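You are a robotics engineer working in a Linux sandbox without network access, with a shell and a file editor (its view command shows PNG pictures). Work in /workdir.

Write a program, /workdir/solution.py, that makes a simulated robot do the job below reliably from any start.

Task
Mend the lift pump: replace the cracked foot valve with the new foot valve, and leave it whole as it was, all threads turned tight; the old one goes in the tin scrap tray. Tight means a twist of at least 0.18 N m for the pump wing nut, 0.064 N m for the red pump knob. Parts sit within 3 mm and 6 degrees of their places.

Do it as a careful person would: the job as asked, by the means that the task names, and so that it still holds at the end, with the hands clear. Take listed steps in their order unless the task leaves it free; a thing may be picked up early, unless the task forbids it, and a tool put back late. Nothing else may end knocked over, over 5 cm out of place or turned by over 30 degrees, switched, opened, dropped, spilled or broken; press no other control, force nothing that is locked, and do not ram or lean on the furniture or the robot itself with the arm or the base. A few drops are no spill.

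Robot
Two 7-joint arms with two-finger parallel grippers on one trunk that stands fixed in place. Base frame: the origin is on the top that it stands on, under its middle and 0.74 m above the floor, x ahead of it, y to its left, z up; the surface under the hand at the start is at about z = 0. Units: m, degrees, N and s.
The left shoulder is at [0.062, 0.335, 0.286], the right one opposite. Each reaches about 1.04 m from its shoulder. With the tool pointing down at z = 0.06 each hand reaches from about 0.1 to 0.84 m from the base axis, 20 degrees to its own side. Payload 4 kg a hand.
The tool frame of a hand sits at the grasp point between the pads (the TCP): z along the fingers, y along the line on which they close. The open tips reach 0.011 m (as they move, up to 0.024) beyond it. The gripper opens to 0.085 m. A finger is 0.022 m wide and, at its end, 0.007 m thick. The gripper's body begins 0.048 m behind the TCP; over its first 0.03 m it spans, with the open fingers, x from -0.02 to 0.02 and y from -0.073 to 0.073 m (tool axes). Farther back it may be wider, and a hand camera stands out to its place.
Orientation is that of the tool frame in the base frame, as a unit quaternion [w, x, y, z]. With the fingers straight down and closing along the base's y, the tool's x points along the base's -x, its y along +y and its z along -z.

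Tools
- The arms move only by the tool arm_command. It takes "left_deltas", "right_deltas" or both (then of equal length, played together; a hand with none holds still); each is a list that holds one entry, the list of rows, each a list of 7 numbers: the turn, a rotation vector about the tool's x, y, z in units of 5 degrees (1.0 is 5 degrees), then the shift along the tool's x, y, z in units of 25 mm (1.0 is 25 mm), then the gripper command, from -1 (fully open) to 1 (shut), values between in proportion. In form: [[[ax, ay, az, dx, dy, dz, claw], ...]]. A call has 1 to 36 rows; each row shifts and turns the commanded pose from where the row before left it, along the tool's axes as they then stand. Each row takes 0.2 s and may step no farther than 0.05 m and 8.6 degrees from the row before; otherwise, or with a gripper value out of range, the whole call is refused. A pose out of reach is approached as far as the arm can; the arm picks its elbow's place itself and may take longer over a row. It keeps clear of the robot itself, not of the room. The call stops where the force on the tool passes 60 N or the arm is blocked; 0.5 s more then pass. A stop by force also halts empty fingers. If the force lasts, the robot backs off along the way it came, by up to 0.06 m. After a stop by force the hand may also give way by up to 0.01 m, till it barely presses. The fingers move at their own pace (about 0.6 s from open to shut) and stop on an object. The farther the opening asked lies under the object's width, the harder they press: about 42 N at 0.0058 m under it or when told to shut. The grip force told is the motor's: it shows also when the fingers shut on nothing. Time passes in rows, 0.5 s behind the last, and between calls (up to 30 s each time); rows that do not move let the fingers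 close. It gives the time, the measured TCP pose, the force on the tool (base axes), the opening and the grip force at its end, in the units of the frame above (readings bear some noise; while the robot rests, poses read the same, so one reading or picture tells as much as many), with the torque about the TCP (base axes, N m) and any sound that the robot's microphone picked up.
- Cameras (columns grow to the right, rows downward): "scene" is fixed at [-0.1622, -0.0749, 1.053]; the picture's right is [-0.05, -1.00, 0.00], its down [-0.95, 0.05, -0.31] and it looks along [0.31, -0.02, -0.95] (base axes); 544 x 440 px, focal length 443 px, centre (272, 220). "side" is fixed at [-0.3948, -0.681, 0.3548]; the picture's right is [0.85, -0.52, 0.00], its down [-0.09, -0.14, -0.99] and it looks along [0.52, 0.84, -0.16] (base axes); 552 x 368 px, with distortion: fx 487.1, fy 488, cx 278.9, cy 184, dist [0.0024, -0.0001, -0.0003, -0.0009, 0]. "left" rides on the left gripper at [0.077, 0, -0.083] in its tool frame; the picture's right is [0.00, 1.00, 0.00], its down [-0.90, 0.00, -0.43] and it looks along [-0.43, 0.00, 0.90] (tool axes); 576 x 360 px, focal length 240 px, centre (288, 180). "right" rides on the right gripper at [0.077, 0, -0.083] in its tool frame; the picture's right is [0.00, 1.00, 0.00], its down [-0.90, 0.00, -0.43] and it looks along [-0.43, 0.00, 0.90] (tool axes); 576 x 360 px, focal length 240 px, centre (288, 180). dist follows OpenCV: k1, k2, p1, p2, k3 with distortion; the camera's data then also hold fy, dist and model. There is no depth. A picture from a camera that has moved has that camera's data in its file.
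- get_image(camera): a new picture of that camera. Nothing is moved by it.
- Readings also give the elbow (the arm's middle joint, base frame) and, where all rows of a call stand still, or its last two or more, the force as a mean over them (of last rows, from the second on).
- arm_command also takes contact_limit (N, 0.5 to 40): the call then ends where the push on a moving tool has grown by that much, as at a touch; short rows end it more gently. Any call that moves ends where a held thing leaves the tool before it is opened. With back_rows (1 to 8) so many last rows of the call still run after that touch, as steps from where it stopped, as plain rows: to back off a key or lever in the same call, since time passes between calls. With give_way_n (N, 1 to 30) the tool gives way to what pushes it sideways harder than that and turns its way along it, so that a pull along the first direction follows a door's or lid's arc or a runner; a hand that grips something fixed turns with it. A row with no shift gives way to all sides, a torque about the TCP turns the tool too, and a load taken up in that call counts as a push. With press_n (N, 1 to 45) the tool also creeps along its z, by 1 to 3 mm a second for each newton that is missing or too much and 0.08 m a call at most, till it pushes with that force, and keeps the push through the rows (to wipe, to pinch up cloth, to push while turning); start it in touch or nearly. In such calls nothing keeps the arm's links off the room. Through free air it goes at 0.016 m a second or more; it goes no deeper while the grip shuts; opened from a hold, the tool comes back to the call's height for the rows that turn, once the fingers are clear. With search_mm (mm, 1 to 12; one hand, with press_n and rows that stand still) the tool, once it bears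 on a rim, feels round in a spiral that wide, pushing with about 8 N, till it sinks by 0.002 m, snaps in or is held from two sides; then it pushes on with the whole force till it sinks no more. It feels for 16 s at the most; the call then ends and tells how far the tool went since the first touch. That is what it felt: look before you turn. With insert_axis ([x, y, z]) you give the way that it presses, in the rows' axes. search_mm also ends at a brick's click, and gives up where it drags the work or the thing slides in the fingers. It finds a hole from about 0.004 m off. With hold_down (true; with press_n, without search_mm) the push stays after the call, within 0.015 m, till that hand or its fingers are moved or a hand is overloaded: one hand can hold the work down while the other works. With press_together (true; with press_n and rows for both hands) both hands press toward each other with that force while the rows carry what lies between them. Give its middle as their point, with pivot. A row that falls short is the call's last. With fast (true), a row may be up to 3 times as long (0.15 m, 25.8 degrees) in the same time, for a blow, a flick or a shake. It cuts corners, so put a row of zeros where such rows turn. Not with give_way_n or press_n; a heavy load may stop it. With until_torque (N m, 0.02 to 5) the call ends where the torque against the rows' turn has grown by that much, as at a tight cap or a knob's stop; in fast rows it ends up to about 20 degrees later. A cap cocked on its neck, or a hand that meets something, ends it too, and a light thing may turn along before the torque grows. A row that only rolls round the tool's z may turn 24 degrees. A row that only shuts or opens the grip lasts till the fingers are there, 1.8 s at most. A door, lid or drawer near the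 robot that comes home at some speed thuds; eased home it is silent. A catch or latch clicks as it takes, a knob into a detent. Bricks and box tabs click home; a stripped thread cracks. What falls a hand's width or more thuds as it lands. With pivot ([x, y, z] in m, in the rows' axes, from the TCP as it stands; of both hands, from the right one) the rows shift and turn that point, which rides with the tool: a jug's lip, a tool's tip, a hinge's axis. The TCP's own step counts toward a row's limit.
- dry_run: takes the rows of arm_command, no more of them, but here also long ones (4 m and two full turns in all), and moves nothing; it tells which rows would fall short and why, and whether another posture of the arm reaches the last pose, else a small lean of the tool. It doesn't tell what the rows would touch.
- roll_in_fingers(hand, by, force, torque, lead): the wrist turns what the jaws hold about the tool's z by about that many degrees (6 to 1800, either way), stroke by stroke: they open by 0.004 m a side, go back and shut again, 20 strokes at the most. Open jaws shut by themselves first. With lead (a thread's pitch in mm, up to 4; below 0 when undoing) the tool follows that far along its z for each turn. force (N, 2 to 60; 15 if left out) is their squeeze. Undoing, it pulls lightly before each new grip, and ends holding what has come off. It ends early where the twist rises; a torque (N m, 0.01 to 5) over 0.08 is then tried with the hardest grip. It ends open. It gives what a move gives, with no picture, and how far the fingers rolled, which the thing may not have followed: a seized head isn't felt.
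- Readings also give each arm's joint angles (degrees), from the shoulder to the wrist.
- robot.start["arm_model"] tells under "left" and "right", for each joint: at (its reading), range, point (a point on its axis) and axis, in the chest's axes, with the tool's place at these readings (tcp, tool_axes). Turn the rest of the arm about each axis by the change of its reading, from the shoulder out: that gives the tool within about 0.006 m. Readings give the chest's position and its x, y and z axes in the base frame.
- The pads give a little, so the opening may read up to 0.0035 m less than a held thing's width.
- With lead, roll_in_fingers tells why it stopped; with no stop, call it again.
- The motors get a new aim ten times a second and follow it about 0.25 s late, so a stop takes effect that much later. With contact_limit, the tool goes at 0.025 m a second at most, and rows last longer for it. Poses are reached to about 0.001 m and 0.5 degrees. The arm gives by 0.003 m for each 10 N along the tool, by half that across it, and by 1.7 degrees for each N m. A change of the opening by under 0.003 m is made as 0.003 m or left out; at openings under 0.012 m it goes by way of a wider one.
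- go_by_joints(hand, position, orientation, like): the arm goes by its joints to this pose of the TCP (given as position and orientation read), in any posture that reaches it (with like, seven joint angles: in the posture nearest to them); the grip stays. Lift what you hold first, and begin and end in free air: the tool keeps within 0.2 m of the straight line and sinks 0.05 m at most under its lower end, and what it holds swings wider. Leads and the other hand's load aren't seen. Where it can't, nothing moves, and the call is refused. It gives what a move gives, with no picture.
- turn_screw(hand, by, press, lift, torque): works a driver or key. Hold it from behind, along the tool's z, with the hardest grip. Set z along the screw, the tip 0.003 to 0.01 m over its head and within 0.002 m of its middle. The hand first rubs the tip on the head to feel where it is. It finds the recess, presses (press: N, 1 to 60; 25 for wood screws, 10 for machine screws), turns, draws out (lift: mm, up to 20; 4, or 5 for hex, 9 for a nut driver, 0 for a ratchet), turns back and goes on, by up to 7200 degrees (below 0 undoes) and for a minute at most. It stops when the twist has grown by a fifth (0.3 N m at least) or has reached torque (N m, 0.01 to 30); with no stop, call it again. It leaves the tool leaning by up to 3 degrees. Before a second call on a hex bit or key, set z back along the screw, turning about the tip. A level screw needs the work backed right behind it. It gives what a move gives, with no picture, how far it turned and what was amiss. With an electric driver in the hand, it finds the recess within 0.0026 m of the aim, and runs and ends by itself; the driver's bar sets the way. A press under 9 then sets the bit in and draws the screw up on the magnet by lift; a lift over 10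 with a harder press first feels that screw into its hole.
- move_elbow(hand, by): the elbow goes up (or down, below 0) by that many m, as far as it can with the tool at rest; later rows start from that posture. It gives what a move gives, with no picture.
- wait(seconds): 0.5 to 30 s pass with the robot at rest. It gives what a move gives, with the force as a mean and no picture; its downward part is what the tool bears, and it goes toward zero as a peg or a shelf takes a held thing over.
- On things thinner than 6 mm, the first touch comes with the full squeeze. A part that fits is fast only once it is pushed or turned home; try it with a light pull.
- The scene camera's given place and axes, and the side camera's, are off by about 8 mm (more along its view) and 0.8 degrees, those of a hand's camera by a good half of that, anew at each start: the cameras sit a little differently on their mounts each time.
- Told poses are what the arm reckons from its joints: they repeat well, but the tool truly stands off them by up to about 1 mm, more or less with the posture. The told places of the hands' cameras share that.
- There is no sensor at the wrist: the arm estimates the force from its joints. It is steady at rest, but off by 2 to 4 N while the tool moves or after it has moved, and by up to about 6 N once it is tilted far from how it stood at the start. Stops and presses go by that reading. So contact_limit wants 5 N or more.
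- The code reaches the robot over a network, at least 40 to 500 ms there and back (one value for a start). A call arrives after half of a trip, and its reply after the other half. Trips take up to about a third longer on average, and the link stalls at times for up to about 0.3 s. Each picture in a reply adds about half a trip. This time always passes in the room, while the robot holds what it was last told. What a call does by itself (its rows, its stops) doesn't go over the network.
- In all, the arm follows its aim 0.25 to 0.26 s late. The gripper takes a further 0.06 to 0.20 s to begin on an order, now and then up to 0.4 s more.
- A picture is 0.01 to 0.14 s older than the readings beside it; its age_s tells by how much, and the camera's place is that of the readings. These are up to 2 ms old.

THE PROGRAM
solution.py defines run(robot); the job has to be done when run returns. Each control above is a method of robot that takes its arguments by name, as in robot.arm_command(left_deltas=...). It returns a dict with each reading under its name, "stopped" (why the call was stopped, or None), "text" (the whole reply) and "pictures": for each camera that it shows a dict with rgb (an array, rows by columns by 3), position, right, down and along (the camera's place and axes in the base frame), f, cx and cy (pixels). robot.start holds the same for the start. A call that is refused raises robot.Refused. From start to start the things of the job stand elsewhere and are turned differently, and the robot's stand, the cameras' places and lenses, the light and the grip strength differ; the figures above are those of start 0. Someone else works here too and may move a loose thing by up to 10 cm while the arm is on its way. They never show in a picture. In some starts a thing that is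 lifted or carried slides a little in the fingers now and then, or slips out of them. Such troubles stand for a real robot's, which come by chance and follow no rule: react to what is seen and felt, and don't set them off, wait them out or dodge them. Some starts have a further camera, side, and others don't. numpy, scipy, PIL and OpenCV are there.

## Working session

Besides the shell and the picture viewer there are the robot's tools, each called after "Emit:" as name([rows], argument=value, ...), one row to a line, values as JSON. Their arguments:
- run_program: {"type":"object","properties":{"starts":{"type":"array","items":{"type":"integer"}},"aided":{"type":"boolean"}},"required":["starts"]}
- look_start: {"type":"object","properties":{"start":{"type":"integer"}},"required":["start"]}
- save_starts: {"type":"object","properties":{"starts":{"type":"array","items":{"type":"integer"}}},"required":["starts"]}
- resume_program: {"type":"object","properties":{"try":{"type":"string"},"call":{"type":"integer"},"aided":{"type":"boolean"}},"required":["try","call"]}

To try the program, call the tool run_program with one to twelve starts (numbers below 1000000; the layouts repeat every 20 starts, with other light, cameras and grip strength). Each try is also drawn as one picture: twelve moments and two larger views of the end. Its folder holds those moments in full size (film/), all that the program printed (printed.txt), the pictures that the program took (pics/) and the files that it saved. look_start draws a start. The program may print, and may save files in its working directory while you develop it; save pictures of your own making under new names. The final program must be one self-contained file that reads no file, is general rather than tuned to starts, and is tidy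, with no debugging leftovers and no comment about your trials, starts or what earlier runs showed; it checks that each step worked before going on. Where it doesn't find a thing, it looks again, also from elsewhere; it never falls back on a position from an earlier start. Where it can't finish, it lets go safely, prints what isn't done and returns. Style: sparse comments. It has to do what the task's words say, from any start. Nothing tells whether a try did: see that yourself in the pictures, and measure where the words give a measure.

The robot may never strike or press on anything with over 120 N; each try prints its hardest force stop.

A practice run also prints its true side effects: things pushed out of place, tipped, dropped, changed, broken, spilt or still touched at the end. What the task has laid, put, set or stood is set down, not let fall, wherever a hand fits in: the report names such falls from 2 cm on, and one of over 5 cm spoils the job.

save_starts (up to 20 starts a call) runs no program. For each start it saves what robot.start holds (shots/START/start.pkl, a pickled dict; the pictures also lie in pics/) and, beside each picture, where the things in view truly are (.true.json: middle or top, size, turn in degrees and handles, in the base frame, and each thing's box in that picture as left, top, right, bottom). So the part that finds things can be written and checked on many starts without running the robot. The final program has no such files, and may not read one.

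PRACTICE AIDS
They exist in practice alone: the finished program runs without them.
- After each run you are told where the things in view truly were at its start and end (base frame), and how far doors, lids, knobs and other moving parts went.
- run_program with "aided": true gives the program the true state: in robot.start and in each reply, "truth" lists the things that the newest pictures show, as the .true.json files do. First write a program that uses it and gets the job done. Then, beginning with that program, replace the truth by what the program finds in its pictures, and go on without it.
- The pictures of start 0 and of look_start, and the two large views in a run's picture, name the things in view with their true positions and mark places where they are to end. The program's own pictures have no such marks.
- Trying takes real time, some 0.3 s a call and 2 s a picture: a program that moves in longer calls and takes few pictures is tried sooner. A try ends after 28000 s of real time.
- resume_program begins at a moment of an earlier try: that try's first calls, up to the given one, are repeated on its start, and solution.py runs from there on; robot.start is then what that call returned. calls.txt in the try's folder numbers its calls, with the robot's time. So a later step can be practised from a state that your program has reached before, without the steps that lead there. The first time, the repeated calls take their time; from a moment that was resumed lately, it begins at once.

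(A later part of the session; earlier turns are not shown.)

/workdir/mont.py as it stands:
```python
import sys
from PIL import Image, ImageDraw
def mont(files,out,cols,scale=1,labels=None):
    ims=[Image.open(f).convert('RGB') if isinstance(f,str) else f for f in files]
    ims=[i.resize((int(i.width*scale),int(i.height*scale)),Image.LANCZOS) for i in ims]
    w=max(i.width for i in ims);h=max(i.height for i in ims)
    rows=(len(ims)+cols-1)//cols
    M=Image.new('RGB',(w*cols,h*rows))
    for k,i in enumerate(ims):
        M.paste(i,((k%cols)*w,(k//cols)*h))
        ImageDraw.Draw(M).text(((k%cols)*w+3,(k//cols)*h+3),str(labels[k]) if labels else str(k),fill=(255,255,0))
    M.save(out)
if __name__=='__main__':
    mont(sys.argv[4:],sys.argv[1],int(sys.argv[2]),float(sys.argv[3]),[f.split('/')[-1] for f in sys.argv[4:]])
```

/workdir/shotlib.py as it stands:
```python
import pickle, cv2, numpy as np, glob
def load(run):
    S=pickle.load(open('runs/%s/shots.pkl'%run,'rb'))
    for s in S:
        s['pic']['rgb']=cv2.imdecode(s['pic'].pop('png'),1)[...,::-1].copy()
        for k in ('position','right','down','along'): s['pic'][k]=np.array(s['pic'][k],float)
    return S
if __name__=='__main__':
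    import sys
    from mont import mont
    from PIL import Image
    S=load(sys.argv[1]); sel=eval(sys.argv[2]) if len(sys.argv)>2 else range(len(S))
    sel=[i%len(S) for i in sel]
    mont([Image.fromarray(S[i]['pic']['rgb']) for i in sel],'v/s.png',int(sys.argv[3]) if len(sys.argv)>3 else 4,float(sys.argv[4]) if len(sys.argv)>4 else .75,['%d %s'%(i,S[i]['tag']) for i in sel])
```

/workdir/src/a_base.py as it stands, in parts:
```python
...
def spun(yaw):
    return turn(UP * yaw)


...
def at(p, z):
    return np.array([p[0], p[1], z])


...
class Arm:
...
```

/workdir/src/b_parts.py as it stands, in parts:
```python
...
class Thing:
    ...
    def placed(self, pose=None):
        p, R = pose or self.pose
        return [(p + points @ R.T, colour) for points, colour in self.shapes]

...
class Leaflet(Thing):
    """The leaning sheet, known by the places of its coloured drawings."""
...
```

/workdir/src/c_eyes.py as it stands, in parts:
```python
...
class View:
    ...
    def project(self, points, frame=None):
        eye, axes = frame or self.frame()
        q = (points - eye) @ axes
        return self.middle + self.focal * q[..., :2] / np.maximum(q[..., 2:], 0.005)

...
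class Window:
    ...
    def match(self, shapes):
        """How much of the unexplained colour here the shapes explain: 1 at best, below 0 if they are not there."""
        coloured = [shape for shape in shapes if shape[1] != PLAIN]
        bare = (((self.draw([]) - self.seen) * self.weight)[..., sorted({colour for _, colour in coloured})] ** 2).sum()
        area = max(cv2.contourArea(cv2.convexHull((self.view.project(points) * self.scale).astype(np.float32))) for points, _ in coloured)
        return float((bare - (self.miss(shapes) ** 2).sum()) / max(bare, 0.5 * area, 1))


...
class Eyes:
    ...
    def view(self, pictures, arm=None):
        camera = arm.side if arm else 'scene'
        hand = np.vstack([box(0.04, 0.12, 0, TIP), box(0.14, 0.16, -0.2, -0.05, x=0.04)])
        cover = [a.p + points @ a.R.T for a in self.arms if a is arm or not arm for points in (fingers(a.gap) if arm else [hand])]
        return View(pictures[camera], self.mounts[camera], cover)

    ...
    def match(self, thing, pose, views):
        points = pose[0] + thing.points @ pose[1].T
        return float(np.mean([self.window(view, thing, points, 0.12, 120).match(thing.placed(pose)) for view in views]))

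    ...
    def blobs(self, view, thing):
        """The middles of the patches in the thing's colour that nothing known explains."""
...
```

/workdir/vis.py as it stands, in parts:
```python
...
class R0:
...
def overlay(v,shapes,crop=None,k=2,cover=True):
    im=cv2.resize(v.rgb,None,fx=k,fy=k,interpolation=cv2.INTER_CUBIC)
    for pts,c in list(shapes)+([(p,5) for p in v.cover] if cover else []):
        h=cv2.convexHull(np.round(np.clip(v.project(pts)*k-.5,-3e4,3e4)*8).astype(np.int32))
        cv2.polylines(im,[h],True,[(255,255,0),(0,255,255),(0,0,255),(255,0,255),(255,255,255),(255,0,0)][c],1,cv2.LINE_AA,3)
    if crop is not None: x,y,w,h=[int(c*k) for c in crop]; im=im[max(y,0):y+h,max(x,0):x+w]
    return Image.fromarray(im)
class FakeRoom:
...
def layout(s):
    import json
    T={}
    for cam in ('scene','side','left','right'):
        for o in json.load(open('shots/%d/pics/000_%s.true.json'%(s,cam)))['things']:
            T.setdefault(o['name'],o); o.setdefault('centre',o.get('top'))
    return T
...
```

```bash
cd /workdir; cat > t4.py <<'E'
from vis import *
ims=[]
for s in (1,2,15,19):
    st=pickle.load(open('shots/%d/start.pkl'%s,'rb')); L=layout(s); room=FakeRoom(); E=Eyes(None,room,[Arm(R0(st),k) for k in('right','left')]); v=E.view(st['pictures'])
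    t=Leaflet(); t.p,t.R=at(L['leaflet']['centre'],0),spun(L['leaflet']['yaw'])
    v.rgb=st['pictures']['scene']['rgb']; pose=E.fit(t,t.pose,[v],(.03,.03,0,0,0,30)); print(E.match(t,t.pose,[v]),E.match(t,pose,[v]),np.round(E.blobs(v,t)).tolist(),np.round(v.project(t.placed()[0][0].mean(0))))
    ims.append(overlay(v,[(p,4) for p,c in t.placed(pose)],crop=(160,0,280,200),k=1.5))
mont(ims,'v/a.png',4,1)
E
python3 t4.py
```

```text
0.0025548175908625126 0.12268372625112534 [[353.0, 96.0], [323.0, 59.0], [288.0, 268.0]] [374. 200.]
-0.23033709824085236 0.5989621877670288 [[253.0, 5.0], [319.0, 64.0], [249.0, 182.0]] [328.  65.]
-1.8816936016082764 0.6839403510093689 [[237.0, 5.0]] [287.  90.]
0.40206804871559143 0.7174321413040161 [[209.0, 14.0], [154.0, 6.0], [288.0, 88.0], [235.0, 233.0]] [302.  89.]
```

View /workdir/v/a.png

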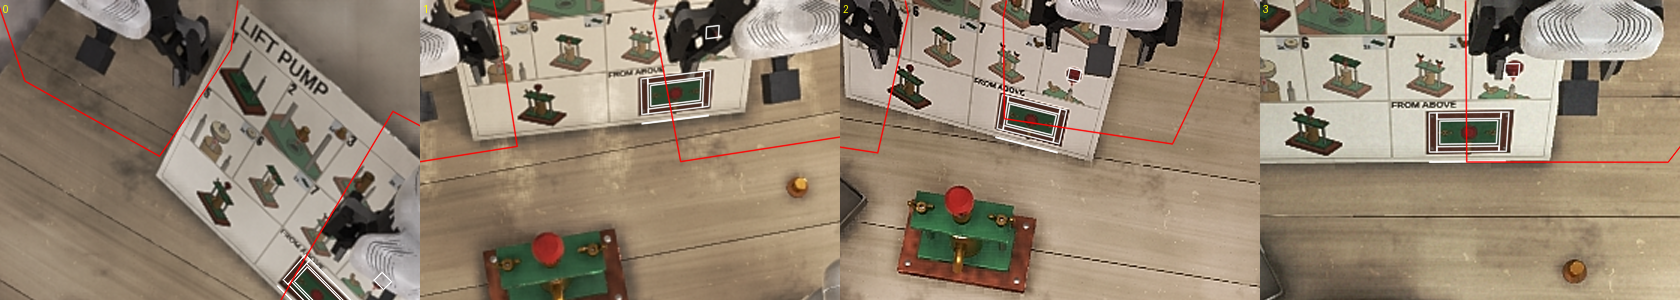

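```bash
cd /workdir && ls && wc -l src/*.py && cat src/a_base.py
```

```text
base.py
col.py
dbg.py
dims.pkl
dims.py
e1.py
e2.py
e3.py
geo.py
lay.py
lib0.py
mock.py
mont.py
old
pics
runs
shotlib.py
shots
solution.py
src
start0
summ.py
t1.py
t2.py
t3.py
t4.py
t5.py
v
vis.py
  188 src/a_base.py
  140 src/b_parts.py
  131 src/b_room.py
  221 src/c_eyes.py
   39 src/c_truth.py
  330 src/d_job.py
 1049 total
import re

import cv2
import numpy as np
from scipy.spatial.transform import Rotation

UP = np.array([0.0, 0.0, 1.0])
DOWN = np.diag([-1.0, 1.0, -1.0])
OPEN = 0.085
TIP = 0.024
UPPER, FORE, WRIST = 0.4208, 0.3143, 0.3095


class Failed(Exception):
    pass


class Lost(Failed):
    pass


def turn(vector):
    return Rotation.from_rotvec(np.radians(vector)).as_matrix()


def turn_of(R):
    return np.degrees(Rotation.from_matrix(R).as_rotvec())


def spun(yaw):
    return turn(UP * yaw)


def upright(yaw, lean=0.0):
    return spun(yaw) @ DOWN @ turn([0, lean, 0])


def heading(deg):
    return np.array([np.cos(np.radians(deg)), np.sin(np.radians(deg)), 0.0])


def bearing(v):
    return float(np.degrees(np.arctan2(v[1], v[0])))


def wrap(deg, span=360.0):
    return (deg + span / 2) % span - span / 2


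def at(p, z):
    return np.array([p[0], p[1], z])


def apart(a, b):
    return float(np.hypot(a[0] - b[0], a[1] - b[1]))


def tilt(R):
    return float(np.degrees(np.arccos(np.clip(R[2, 2], -1, 1))))


def yaw_lean(R):
    """Splits an orientation into a turn about the vertical and a following lean."""
    axis = np.cross(UP, R[:, 2])
    lean = axis / max(np.linalg.norm(axis), 1e-9) * tilt(R)
    return bearing((turn(-lean) @ R)[:, 0]), lean


def nearest_on(a, b, p):
    return a + (b - a) * np.clip((p - a) @ (b - a) / max((b - a) @ (b - a), 1e-12), 0, 1)


class Arm:
    def __init__(self, robot, side):
        self.robot, self.side = robot, side
        self.sign = 1 if side == 'right' else -1
        self.shoulder = np.array([0.062, -0.335 * self.sign, 0.286])
        self.note(robot.start)
        self.aim, self.aim_R = self.p, self.R
        self.width, self.load, self.resting = OPEN, None, False
        self.rows_done = 0

    def note(self, reply):
        s = self.side
        w, x, y, z = reply[s + '_orientation']
        self.p, self.R = np.array(reply[s + '_position'], float), Rotation.from_quat([x, y, z, w]).as_matrix()
        self.force = np.array(reply[s + '_wrist_force'], float)
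        self.gap, self.joints = reply[s + '_finger_gap'], reply[s + '_joint angles']
        self.reply = reply
        return reply

    def roll(self, p, R):
        """The last joint's angle at this pose, with the elbow straight up."""
        return wrap(180 + self.sign * (yaw_lean(R @ DOWN)[0] - bearing(p - self.shoulder)))

    def posture(self, p, R):
        """The joint angles for this pose with the elbow straight up, and how far the wrist is from the shoulder."""
        wrist = p - WRIST * R[:, 2] - self.shoulder
        far, az = np.linalg.norm(wrist), bearing(wrist)
        upper = np.arctan2(np.hypot(*wrist[:2]), wrist[2]) - np.arccos(np.clip((UPPER**2 + far**2 - FORE**2) / (2 * UPPER * far), -1, 1))
        elbow = np.pi - np.arccos(np.clip((UPPER**2 + FORE**2 - far**2) / (2 * UPPER * FORE), -1, 1))
        forearm = np.sin(upper + elbow) * heading(az) + np.cos(upper + elbow) * UP
        bend = np.arccos(np.clip(forearm @ R[:, 2], -1, 1))
        return [self.sign * az, np.degrees(upper), 0, np.degrees(elbow), 0, np.degrees(bend), self.roll(p, R)], far

    def reaches(self, p, R):
        joints, far = self.posture(p, R)
        return 0.256 < far < 0.718 and joints[5] < 113 and apart(p - WRIST * R[:, 2], self.shoulder) > 0.14

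    def rows(self, stops, step):
        """Rows through the stops (place, orientation, opening), each with the pose that it aims at."""
        p, R, out = self.aim, self.aim_R, []
        for goal, goal_R, width in stops:
            p0, R0, spin = p, R, turn_of(R.T @ goal_R)
            rolls = np.abs(spin[:2]).max() < 0.2 and np.abs((R.T @ (goal - p))[:2]).max() < 2e-4 and abs(spin[2]) > 8
            n = max(1, int(np.ceil(max(np.linalg.norm(goal - p) / step, np.linalg.norm(spin) / (20 if rolls else 8.3)) - 0.02)))
            for k in range(1, n + 1):
                shift = np.round(R.T @ (p0 + (goal - p0) * k / n - p), 4)
                twist = np.round(turn_of(R.T @ R0 @ turn(spin * k / n)), 1)
                if rolls:
                    shift[:2] = twist[:2] = 0
                p, R = p + R @ shift, R @ turn(twist)
                out.append(([*map(float, twist / 5), *map(float, shift / 0.025), float(1 - 2 * width / OPEN)], p, R, width))
        return out

    def follow(self, stops, step=0.045, **options):
        """Moves through the stops; returns why the move was cut short, or None."""
        rows = self.rows(stops, step)
        self.resting = False
        for first in range(0, len(rows), 36):
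            part = rows[first:first + 36]
            why = self.note(self.robot.arm_command(**{self.side + '_deltas': [[r[0] for r in part]]}, **options))['stopped']
            row = re.search(r'row (\d+)', why or '')
            n = min(int(row.group(1)), len(part)) if row else len(part)
            line = [self.aim] + [r[1] for r in part]
            _, self.aim, self.aim_R, self.width = part[n - 1]
            self.rows_done = first + n
            if why and "on the row's line" in why:
                near = [nearest_on(line[i - 1], line[i], self.p) for i in range(max(1, n - 3), n + 1)]
                self.aim = min(near, key=lambda q: np.linalg.norm(q - self.p))
            elif why or 'press_n' in options:
                self.aim, self.aim_R = self.p, self.R
            elif np.linalg.norm(self.p - self.aim) > 0.012:
                self.aim, self.aim_R, why = self.p, self.R, 'fell short'
            if why:
                if self.load and 'left the tool' in why:
                    raise Lost(self.load.name + ' slipped out')
                return why
        return None

    def go(self, p=None, R=None, width=None, **options):
        return self.follow([(self.aim if p is None else p, self.aim_R if R is None else R,
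                             self.width if width is None else width)], **options)

    def sag(self):
        """How far the elbow has sunk below its highest place."""
        return self.shoulder[2] + UPPER * np.cos(np.radians(self.posture(self.p, self.R)[0][1])) - self.reply[self.side + '_elbow'][2]

    def within_reach(self, p, R):
        """The nearest place at this height, on the line from the shoulder, that the arm gets to."""
        wrist = p - WRIST * R[:, 2] - self.shoulder
        limits = [np.sqrt(max(far**2 - wrist[2]**2, 0.02)) for far in (0.256, 0.718)]
        level = np.hypot(*wrist[:2])
        return p + heading(bearing(wrist)) * (np.clip(level, *limits) - level)

    def swing(self, p, R):
        x, y, z, w = Rotation.from_matrix(R).as_quat()
        like = self.posture(p, R)[0]
        self.note(self.robot.go_by_joints(hand=self.side, position=[float(v) for v in p],
                                          orientation=[float(v) for v in (w, x, y, z)], like=[float(v) for v in like]))
        self.aim, self.aim_R = p, R
        if self.reply['stopped']:
            self.aim, self.aim_R = self.p, self.R
            raise Failed('the arm was stopped: ' + self.reply['stopped'])

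    # The arm folds and unfolds straight ahead of its shoulder, so that the elbow never swings out sideways.
    @property
    def ready(self):
        return at(self.shoulder + [0.33, 0, 0], 0.40), upright(180)

    def fold(self):
        R = upright(180, 65)
        self.swing(at(self.shoulder + [0.14, 0, 0], 0.74) + WRIST * R[:, 2], R)
        self.resting = True

    def unfold(self):
        self.swing(*self.ready)
        self.resting = False
```

```bash
cd /workdir && cat src/b_parts.py src/c_eyes.py
```

```text
# Sizes of the pump; its frame has x along the studs and the spout towards -y.
STUD, STUD_TOP, SEAT_Z, COVER_Z, PISTON_Z = 0.056, 0.150, 0.030, 0.142, 0.052
PITCH, THREAD_TURNS = 0.001, 6
TRAY_FLOOR = 0.004
GREEN, RED, BRASS, BLACK, PLAIN = range(5)


def box(length, width, low, high, x=0.0, y=0.0):
    return np.array([(x + a * length / 2, y + b * width / 2, z) for a in (-1, 1) for b in (-1, 1) for z in (low, high)])


def turned(*rings, x=0.0):
    return np.array([radius * heading(a) + (x, 0, z) for radius, z in rings for a in range(0, 360, 18)])


def tube(radius, *ends):
    ball = np.vstack([turned((radius, 0)), turned((radius, 0))[:, [0, 2, 1]], turned((radius, 0))[:, [2, 0, 1]]])
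    return np.vstack([ball[::2] + end for end in ends])


def centre_of(points):
    return (points.min(0) + points.max(0)) / 2


class Thing:
    """Convex, coloured shapes in a frame whose origin is the middle of the thing's foot. The first one marks it."""
    rests, turns = [(0, 0)], 12

    def __init__(self, name, shapes):
        self.name, self.shapes = name, shapes
        self.p, self.R = None, np.eye(3)

    @property
    def pose(self):
        return self.p, self.R

    @property
    def yaw(self):
        return yaw_lean(self.R)[0]

    @property
    def points(self):
        return np.vstack([points for points, _ in self.shapes])

    def placed(self, pose=None):
        p, R = pose or self.pose
        return [(p + points @ R.T, colour) for points, colour in self.shapes]

    def bulk(self):
        return [points for points, _ in self.placed()]


class Stand(Thing):
    def __init__(self):
        studs = [(turned((radius, low), (radius, high), x=x), PLAIN) for x in (STUD, -STUD)
                 for radius, low, high in ((0.006, SEAT_Z, 0.132), (0.003, 0.132, STUD_TOP))]
        super().__init__('pump', [(box(0.143, 0.071, 0.018, SEAT_Z), GREEN), (box(0.197, 0.118, 0, 0.015), RED), *studs])


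class Tray(Thing):
    def __init__(self):
        super().__init__('tray', [])

    def bulk(self):
        walls = [box(0.1, 0.003, 0, 0.024, y=y) for y in (0.044, -0.044)] + [box(0.003, 0.09, 0, 0.024, x=x) for x in (0.049, -0.049)]
        return [self.p + points @ self.R.T for points in walls + [box(0.1, 0.09, 0, TRAY_FLOOR)]]


class Leaflet(Thing):
    """The leaning sheet, known by the places of its coloured drawings."""
    turns = 24

    def __init__(self):
        drawings = [(63, 139, -136, -102, GREEN), (49, 59, -148, -90, RED), (143, 153, -148, -90, RED), (59, 143, -99, -90, RED),
                    (59, 143, -148, -140, RED), (144, 162, -41, -24, RED), (49, 153, -164, -163, PLAIN)]
        super().__init__('leaflet', [(self.patch(*edges), colour) for *edges, colour in drawings])

    @staticmethod
    def patch(left, right, low, high):
        return np.array([(u, 0.589 * v, 132.5 + 0.808 * v) for u in (left, right) for v in (low, high)]) / 1000

    def bulk(self):
        strips = [self.patch(-210, 210, v, v + 41) for v in range(-164, 164, 41)]
        return [self.p + np.vstack([points, points * (1, 1, 0)]) @ self.R.T for points in strips]


class Part(Thing):
    """A loose part. It is gripped with the fingertips at the height `tips`, across `width`."""
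    held = None

    def tool_for(self, p, R):
        """The tool pose that brings the held part to this pose."""
        offset, turned = self.held
        return p - R @ turned.T @ offset, R @ turned.T


class Nut(Part):
    tips, width, opening, grips = 0.003, 0.0147, 0.034, (0, 180)
    rests = [(0, 0), (90, 0), (117, 0), (180, 0)]

    def __init__(self, name):
        outline = (7.5, 3.2), (17, 8.6), (19, 16), (17.8, 21.5), (10.3, 21.5), (7.5, 10.7)
        wing = np.array([(r, y, z) for r, z in outline for y in (-1.6, 1.6)]) / 1000
        super().__init__(name, [(turned((0.0076, 0), (0.0076, 0.011)), BRASS), (wing, BRASS), (wing * (-1, 1, 1), BRASS)])


class Valve(Part):
    tips, width, opening, grips = 0.008, 0.018, 0.045, range(0, 360, 15)
    rests = [(0, 0), (112, 0), (180, 0)]

    def __init__(self, name, colour):
        super().__init__(name, [(turned((0.0157, 0), (0.0157, 0.0045)), colour), (turned((0.009, 0.0045), (0.009, 0.022)), colour)])


class Barrel(Part):
    tips, width, opening, grips = 0.069, 0.049, 0.075, (35, 145)
    rests = [(0, 0), (90, 72), (90, -72), (90, 180), (180, 0)]

    def __init__(self):
        bend = (0, -0.0485, 0.058)
        super().__init__('barrel', [(turned((0.024, 0), (0.025, 0.09)), BRASS), (tube(0.0072, (0, -0.025, 0.058), bend), BRASS),
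                                    (tube(0.0072, bend, (0, -0.056, 0.043)), BRASS)])


class Plunger(Part):
    """The plunger with its knob, and the cover that slides on its rod."""
    tips, width, opening, grips = 0.132, 0.038, 0.065, (90, 270)
    rests = [(0, 0), (85, 0)]

    def __init__(self):
        super().__init__('plunger', [])
        self.slide(COVER_Z - PISTON_Z)

    def slide(self, top):
        self.cover = top
        self.shapes = [(box(0.136, 0.052, top - 0.01, top), GREEN), (turned((0.0125, top), (0.0125, top + 0.01)), BRASS),
                       (turned((0.0195, 0), (0.0195, 0.039)), PLAIN), (turned((0.005, top + 0.01), (0.005, 0.127)), PLAIN),
                       (turned((0.012, 0.127), (0.019, 0.14), (0.019, 0.151), (0.013, 0.158)), RED)]


def ramp(x, low, high):
    return np.clip((x - low) / (high - low), 0, 1)


def fingers(gap):
    """The gripper's outline in the tool frame."""
    tip = TIP - 0.013 * (gap / OPEN) ** 2.5
    shapes = [box(0.05, 0.15, -0.075, -0.055)]
    for s in (1, -1):
        shapes += [box(0.022, 0.008, tip - 0.038, tip, y=s * (gap / 2 + 0.004)),
                   np.vstack([box(0.016, 0.004, tip - 0.004, tip - 0.004, y=s * (gap / 2 + 0.008)), box(0.016, 0.016, tip - 0.045, tip - 0.03, y=s * (gap / 2 + 0.009))]),
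                   np.vstack([box(0.039, 0.024, tip - 0.05, tip - 0.036, y=s * (gap / 2 + 0.01)), box(0.039, 0.06, -0.06, -0.06, y=s * 0.04)])]
    return shapes


class View:
    """A picture, split into how green, red, brassy and black each pixel is beside the table."""

    def __init__(self, picture, mount, cover):
        rgb = picture['rgb']
        lens = np.array([[picture['f'], 0, picture['cx']], [0, picture.get('fy', picture['f']), picture['cy']], [0, 0, 1]], float)
        if picture.get('dist') is not None:
            rgb = cv2.undistort(rgb, lens, np.array(picture['dist'], float))
        self.focal, self.middle, self.size = lens.diagonal()[:2], lens[:2, 2], np.array(rgb.shape[1::-1])
        self.told = np.array(picture['position'], float), np.array([picture[k] for k in ('right', 'down', 'along')], float).T
        self.mount, self.cover = mount, cover
        rgb = cv2.GaussianBlur(rgb.astype(np.float32), (0, 0), 0.6)
        log = np.log(rgb + 12)
        red, yellow, self.light = log[..., 0] - log[..., 1], log[..., 1] - log[..., 2], log[..., 1]
        table = (rgb[..., 1] > 70) & (rgb.max(2) < 240) & (np.abs(red - 0.07) < 0.17) & (np.abs(yellow - 0.22) < 0.22)
        if table.any():
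            red, yellow, self.light = (c - np.median(c[table]) for c in (red, yellow, self.light))
        strong, brassy = np.hypot(red, yellow), ramp(np.degrees(np.arctan2(yellow, red)), 28, 42)
        green = ramp(-red, 0.16, 0.36)
        self.colours = np.dstack([green, ramp(red, 0.12, 0.4) * (1 - brassy), ramp(strong, 0.1, 0.4) * ramp(yellow, 0.08, 0.25) * brassy * (1 - green),
                                  ramp(-self.light, 0.6, 1.0) * (1 - ramp(strong, 0.3, 0.45))]).astype(np.float32)

    def frame(self, mount=None):
        mount = self.mount if mount is None else mount
        eye, axes = self.told
        return eye + axes @ mount[:3], axes @ turn(mount[3:])

    def project(self, points, frame=None):
        eye, axes = frame or self.frame()
        q = (points - eye) @ axes
        return self.middle + self.focal * q[..., :2] / np.maximum(q[..., 2:], 0.005)

    def ground(self, pixel, z):
        eye, axes = self.frame()
        ray = axes @ np.append((pixel - self.middle) / self.focal, 1)
        return eye + ray * (z - eye[2]) / min(ray[2], -0.05)


class Window:
    """A piece of a view in which shapes are drawn and compared with the picture."""
    FINE = 3
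    INK = [tuple(255 * row) for row in np.eye(5)[:, :4]]

    def __init__(self, view, points, margin, pixels, others, hidden):
        px = view.project(points)
        margin = 4 + margin * np.ptp(px, axis=0).max()
        self.view, self.low = view, np.clip(np.floor(px.min(0) - margin), 0, view.size - 4).astype(int)
        self.high = np.clip(np.ceil(px.max(0) + margin), self.low + 4, view.size).astype(int)
        span = self.high - self.low
        self.size = np.maximum(np.round(span * min(1, pixels / span.max())), 2).astype(int)
        self.scale = self.size / span
        self.seen = cv2.resize(view.colours[self.low[1]:self.high[1], self.low[0]:self.high[0]], tuple(self.size), interpolation=cv2.INTER_AREA)
        self.others = []
        covered = self.draw([(points, GREEN) for points in view.cover + hidden])[..., GREEN]
        self.weight = 1 - cv2.dilate(covered, np.ones((3, 3)))[..., None]
        self.others = [shape for shape in others if self.shows(shape[0])]

    def shows(self, points):
        px = self.view.project(points)
        return (px.max(0) > self.low).all() and (px.min(0) < self.high).all()

    def draw(self, shapes, mount=None):
        frame = self.view.frame(mount)
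        canvas = np.zeros((*self.size[::-1] * self.FINE, 4), np.uint8)
        for points, colour in sorted(self.others + shapes, key=lambda shape: shape[0][:, 2].max()):
            px = (self.view.project(points, frame) - self.low) * self.scale * self.FINE - 0.5
            cv2.fillConvexPoly(canvas, cv2.convexHull(np.round(np.clip(px, -3e4, 3e4) * 8).astype(np.int32)), self.INK[colour], cv2.LINE_8, 3)
        return cv2.resize(canvas, tuple(self.size), interpolation=cv2.INTER_AREA).astype(np.float32) / 255

    def miss(self, shapes, mount=None):
        channels = sorted({colour for _, colour in shapes} - {PLAIN})
        return ((self.draw(shapes, mount) - self.seen) * self.weight)[..., channels]

    def match(self, shapes):
        """How much of the unexplained colour here the shapes explain: 1 at best, below 0 if they are not there."""
        coloured = [shape for shape in shapes if shape[1] != PLAIN]
        bare = (((self.draw([]) - self.seen) * self.weight)[..., sorted({colour for _, colour in coloured})] ** 2).sum()
        area = max(cv2.contourArea(cv2.convexHull((self.view.project(points) * self.scale).astype(np.float32))) for points, _ in coloured)
        return float((bare - (self.miss(shapes) ** 2).sum()) / max(bare, 0.5 * area, 1))


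LEVEL = (0.01, 0.01, 0, 0, 0, 20)
MOUNT = (0.005, 0.005, 0.012, 0.6, 0.6, 0.6)


class Eyes:
    def __init__(self, robot, room, arms):
        self.robot, self.room, self.arms = robot, room, arms
        self.mounts = {camera: np.zeros(6) for camera in ('scene', 'left', 'right')}

    def view(self, pictures, arm=None):
        camera = arm.side if arm else 'scene'
        hand = np.vstack([box(0.04, 0.12, 0, TIP), box(0.14, 0.16, -0.2, -0.05, x=0.04)])
        cover = [a.p + points @ a.R.T for a in self.arms if a is arm or not arm for points in (fingers(a.gap) if arm else [hand])]
        return View(pictures[camera], self.mounts[camera], cover)

    def look(self, arm=None):
        return self.view(self.robot.get_image(camera=arm.side if arm else 'scene')['pictures'], arm)

    def window(self, view, thing, points, margin, pixels):
        known = [other for other in self.room.things if other is not thing and other.p is not None]
        return Window(view, points, margin, pixels, [shape for other in known for shape in other.placed()],
                      [points for other in known if isinstance(other, Leaflet) for points in other.bulk()])

    def match(self, thing, pose, views):
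        points = pose[0] + thing.points @ pose[1].T
        return float(np.mean([self.window(view, thing, points, 0.12, 120).match(thing.placed(pose)) for view in views]))

    def fit(self, thing, pose, views, spread=LEVEL, axes=np.eye(3), pivot=None, calibrate=False, stages=(36, 80, 200)):
        """Shifts and turns the pose until the drawn thing covers the seen one; spread tells how far it may be off."""
        p, R = pose
        pivot = p + R @ centre_of(thing.points) if pivot is None else pivot
        spread = np.array([*spread, *np.multiply(MOUNT, calibrate)], float)
        free, x = np.nonzero(spread)[0], np.concatenate([np.zeros(6), views[0].mount])
        radius = np.linalg.norm(p + thing.points @ R.T - pivot, axis=1).max()

        def moved(x):
            spin = turn(axes @ x[3:6])
            return pivot + axes @ x[:3] + spin @ (p - pivot), spin @ R

        def misses(x):
            shapes = thing.placed(moved(x))
            return np.concatenate([cv2.GaussianBlur(w.miss(shapes, x[6:] if calibrate else None), (0, 0), 1.2).ravel() for w in windows])

        for pixels in stages:
            q, Q = moved(x)
            windows = [self.window(view, thing, q + thing.points @ Q.T, 0.05 + 8 / pixels, pixels) for view in views]
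            angle = 0.7 / (views[0].focal[0] * windows[0].scale.min())
            step = angle * np.linalg.norm(pivot - views[0].told[0])
            steps = np.repeat([step, np.degrees(step / radius), step, np.degrees(angle)], 3)
            prior = 1 / spread[free] ** 2 * windows[0].scale.min()
            for _ in range(6):
                J = np.array([(misses(x + d) - misses(x - d)) / (2 * d.sum()) for d in np.diag(steps)[free]], float)
                dx = np.linalg.solve(J @ J.T + np.diag(prior), -J @ misses(x) - prior * x[free])
                tries = [x + np.eye(12)[free].T @ dx * k for k in (0, 0.5, 1, 2)]
                before, x = x, min(tries, key=lambda t: (misses(t) ** 2).sum() + prior @ t[free] ** 2)
                if calibrate:
                    views[0].mount[:] = x[6:]
                if np.abs((x - before) / steps).max() < 0.2:
                    break
        return moved(x)

    def blobs(self, view, thing):
        """The middles of the patches in the thing's colour that nothing known explains."""
        colour, (eye, axes) = thing.shapes[0][1], view.frame()
        whole = self.window(view, thing, eye + np.array([(-2, -2, 1), (2, 2, 1)]) @ axes.T, 0, 1000)
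        spare = whole.seen[..., colour] * whole.weight[..., 0] * (1 - cv2.dilate(whole.draw([])[..., colour], np.ones((5, 5))))
        mask = cv2.morphologyEx((spare > 0.4).astype(np.uint8), cv2.MORPH_CLOSE, np.ones((3, 3)))
        _, _, stats, middles = cv2.connectedComponentsWithStats(mask)
        points, found = thing.shapes[0][0], []
        for area, pixel in zip(stats[1:, cv2.CC_STAT_AREA], middles[1:] + 0.5):
            spot = view.ground(pixel, centre_of(points)[2])
            share = area / np.prod(np.sort(np.ptp(points, axis=0))[1:] * view.focal / ((spot - eye) @ axes[:, 2]))
            if 0.15 < share < 5 and self.room.holds(spot):
                found.append((abs(np.log(share)), len(found), pixel))
        return [pixel for _, _, pixel in sorted(found)[:6]]

    def search(self, thing, view, rests=None):
        """The best match for the thing anywhere in the view, and its pose."""
        mark, guesses = centre_of(thing.shapes[0][0]), []
        reach = np.linalg.norm(thing.points - mark, axis=1).max()
        for pixel in self.blobs(view, thing):
            window = self.window(view, thing, view.ground(pixel, mark[2]) + tube(reach, (0, 0, 0)), 0, 5 * thing.turns)
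            floor = self.room.floor(view.ground(pixel, SEAT_Z), thing)
            for lying, rolled in rests or thing.rests:
                ranked = []
                for yaw in np.arange(thing.turns) * 360 / thing.turns:
                    R = spun(yaw) @ turn([lying, 0, 0]) @ spun(rolled)
                    pose = view.ground(pixel, floor + (R @ mark)[2] - (thing.points @ R[2]).min()) - R @ mark, R
                    ranked.append((window.match(thing.placed(pose)), len(guesses), yaw, pose))
                guesses += sorted(ranked)[-2:]
        poses = [self.fit(thing, guess[-1], [view], (0.03, 0.03, 0, 0, 0, 30), stages=(36, 80)) for guess in sorted(guesses)[-6:]]
        return max([(self.match(thing, pose, [view]), k, pose) for k, pose in enumerate(poses)], default=(0, 0, None))[::2]

    def tray(self, view, near, reach, yaws=range(0, 180, 10), cell=0.002):
        """The best match for the tray's four dark walls within reach of a place, and its pose."""
        n = int((reach + 0.08) / cell)
        grid = np.dstack([*np.mgrid[-n:n + 1, -n:n + 1] * cell, np.full((2 * n + 1,) * 2, 0.012)])
        eye, axes = view.frame()
        whole = self.window(view, None, eye + np.array([(-2, -2, 1), (2, 2, 1)]) @ axes.T, 0, 1000)
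        clear = whole.weight[..., 0] * (1 - view.colours[..., :BLACK].max(2))
        light, best = np.dstack([view.light * clear, clear]), (0, None)

        def cells(length):
            return int(round(length / cell))

        for yaw in yaws:
            spots = at(near, 0) + grid @ spun(yaw).T
            flat = cv2.remap(light, (view.project(spots) - 0.5).astype(np.float32), None, cv2.INTER_LINEAR)
            sides = []
            for axis, half in ((0, 0.0465), (1, 0.0415)):
                total, share = cv2.blur(flat, (cells(0.08) | 1, 1)[::1 - 2 * axis]).transpose(2, 0, 1)
                line = np.where(share > 0.4, total / np.maximum(share, 0.01), np.nan)
                near_by = [np.roll(line, cells(d), axis) for d in (-0.003, 0, 0.003)]
                wall = (np.min(near_by, 0) + np.mean(near_by, 0)) / 2
                for s in (1, -1):
                    outside, dark, inside = (np.roll(layer, s * cells(d), axis) for layer, d in ((line, half + 0.022), (wall, half), (line, half - 0.018)))
                    sides.append(np.nan_to_num(np.minimum(outside - dark, 2 * (inside - dark) + 0.15)))
            sides = np.sort(np.minimum(sides, 1), 0)
            score = (sides[0] + 2 * sides[1] + sides[2] / 2) / 3.5 * (np.hypot(grid[..., 0], grid[..., 1]) < reach) * self.room.holds(spots)
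            k = np.unravel_index(np.argmax(score), score.shape)
            if score[k] > best[0]:
                best = float(score[k]), (at(spots[k], 0), spun(yaw))
        return best
```

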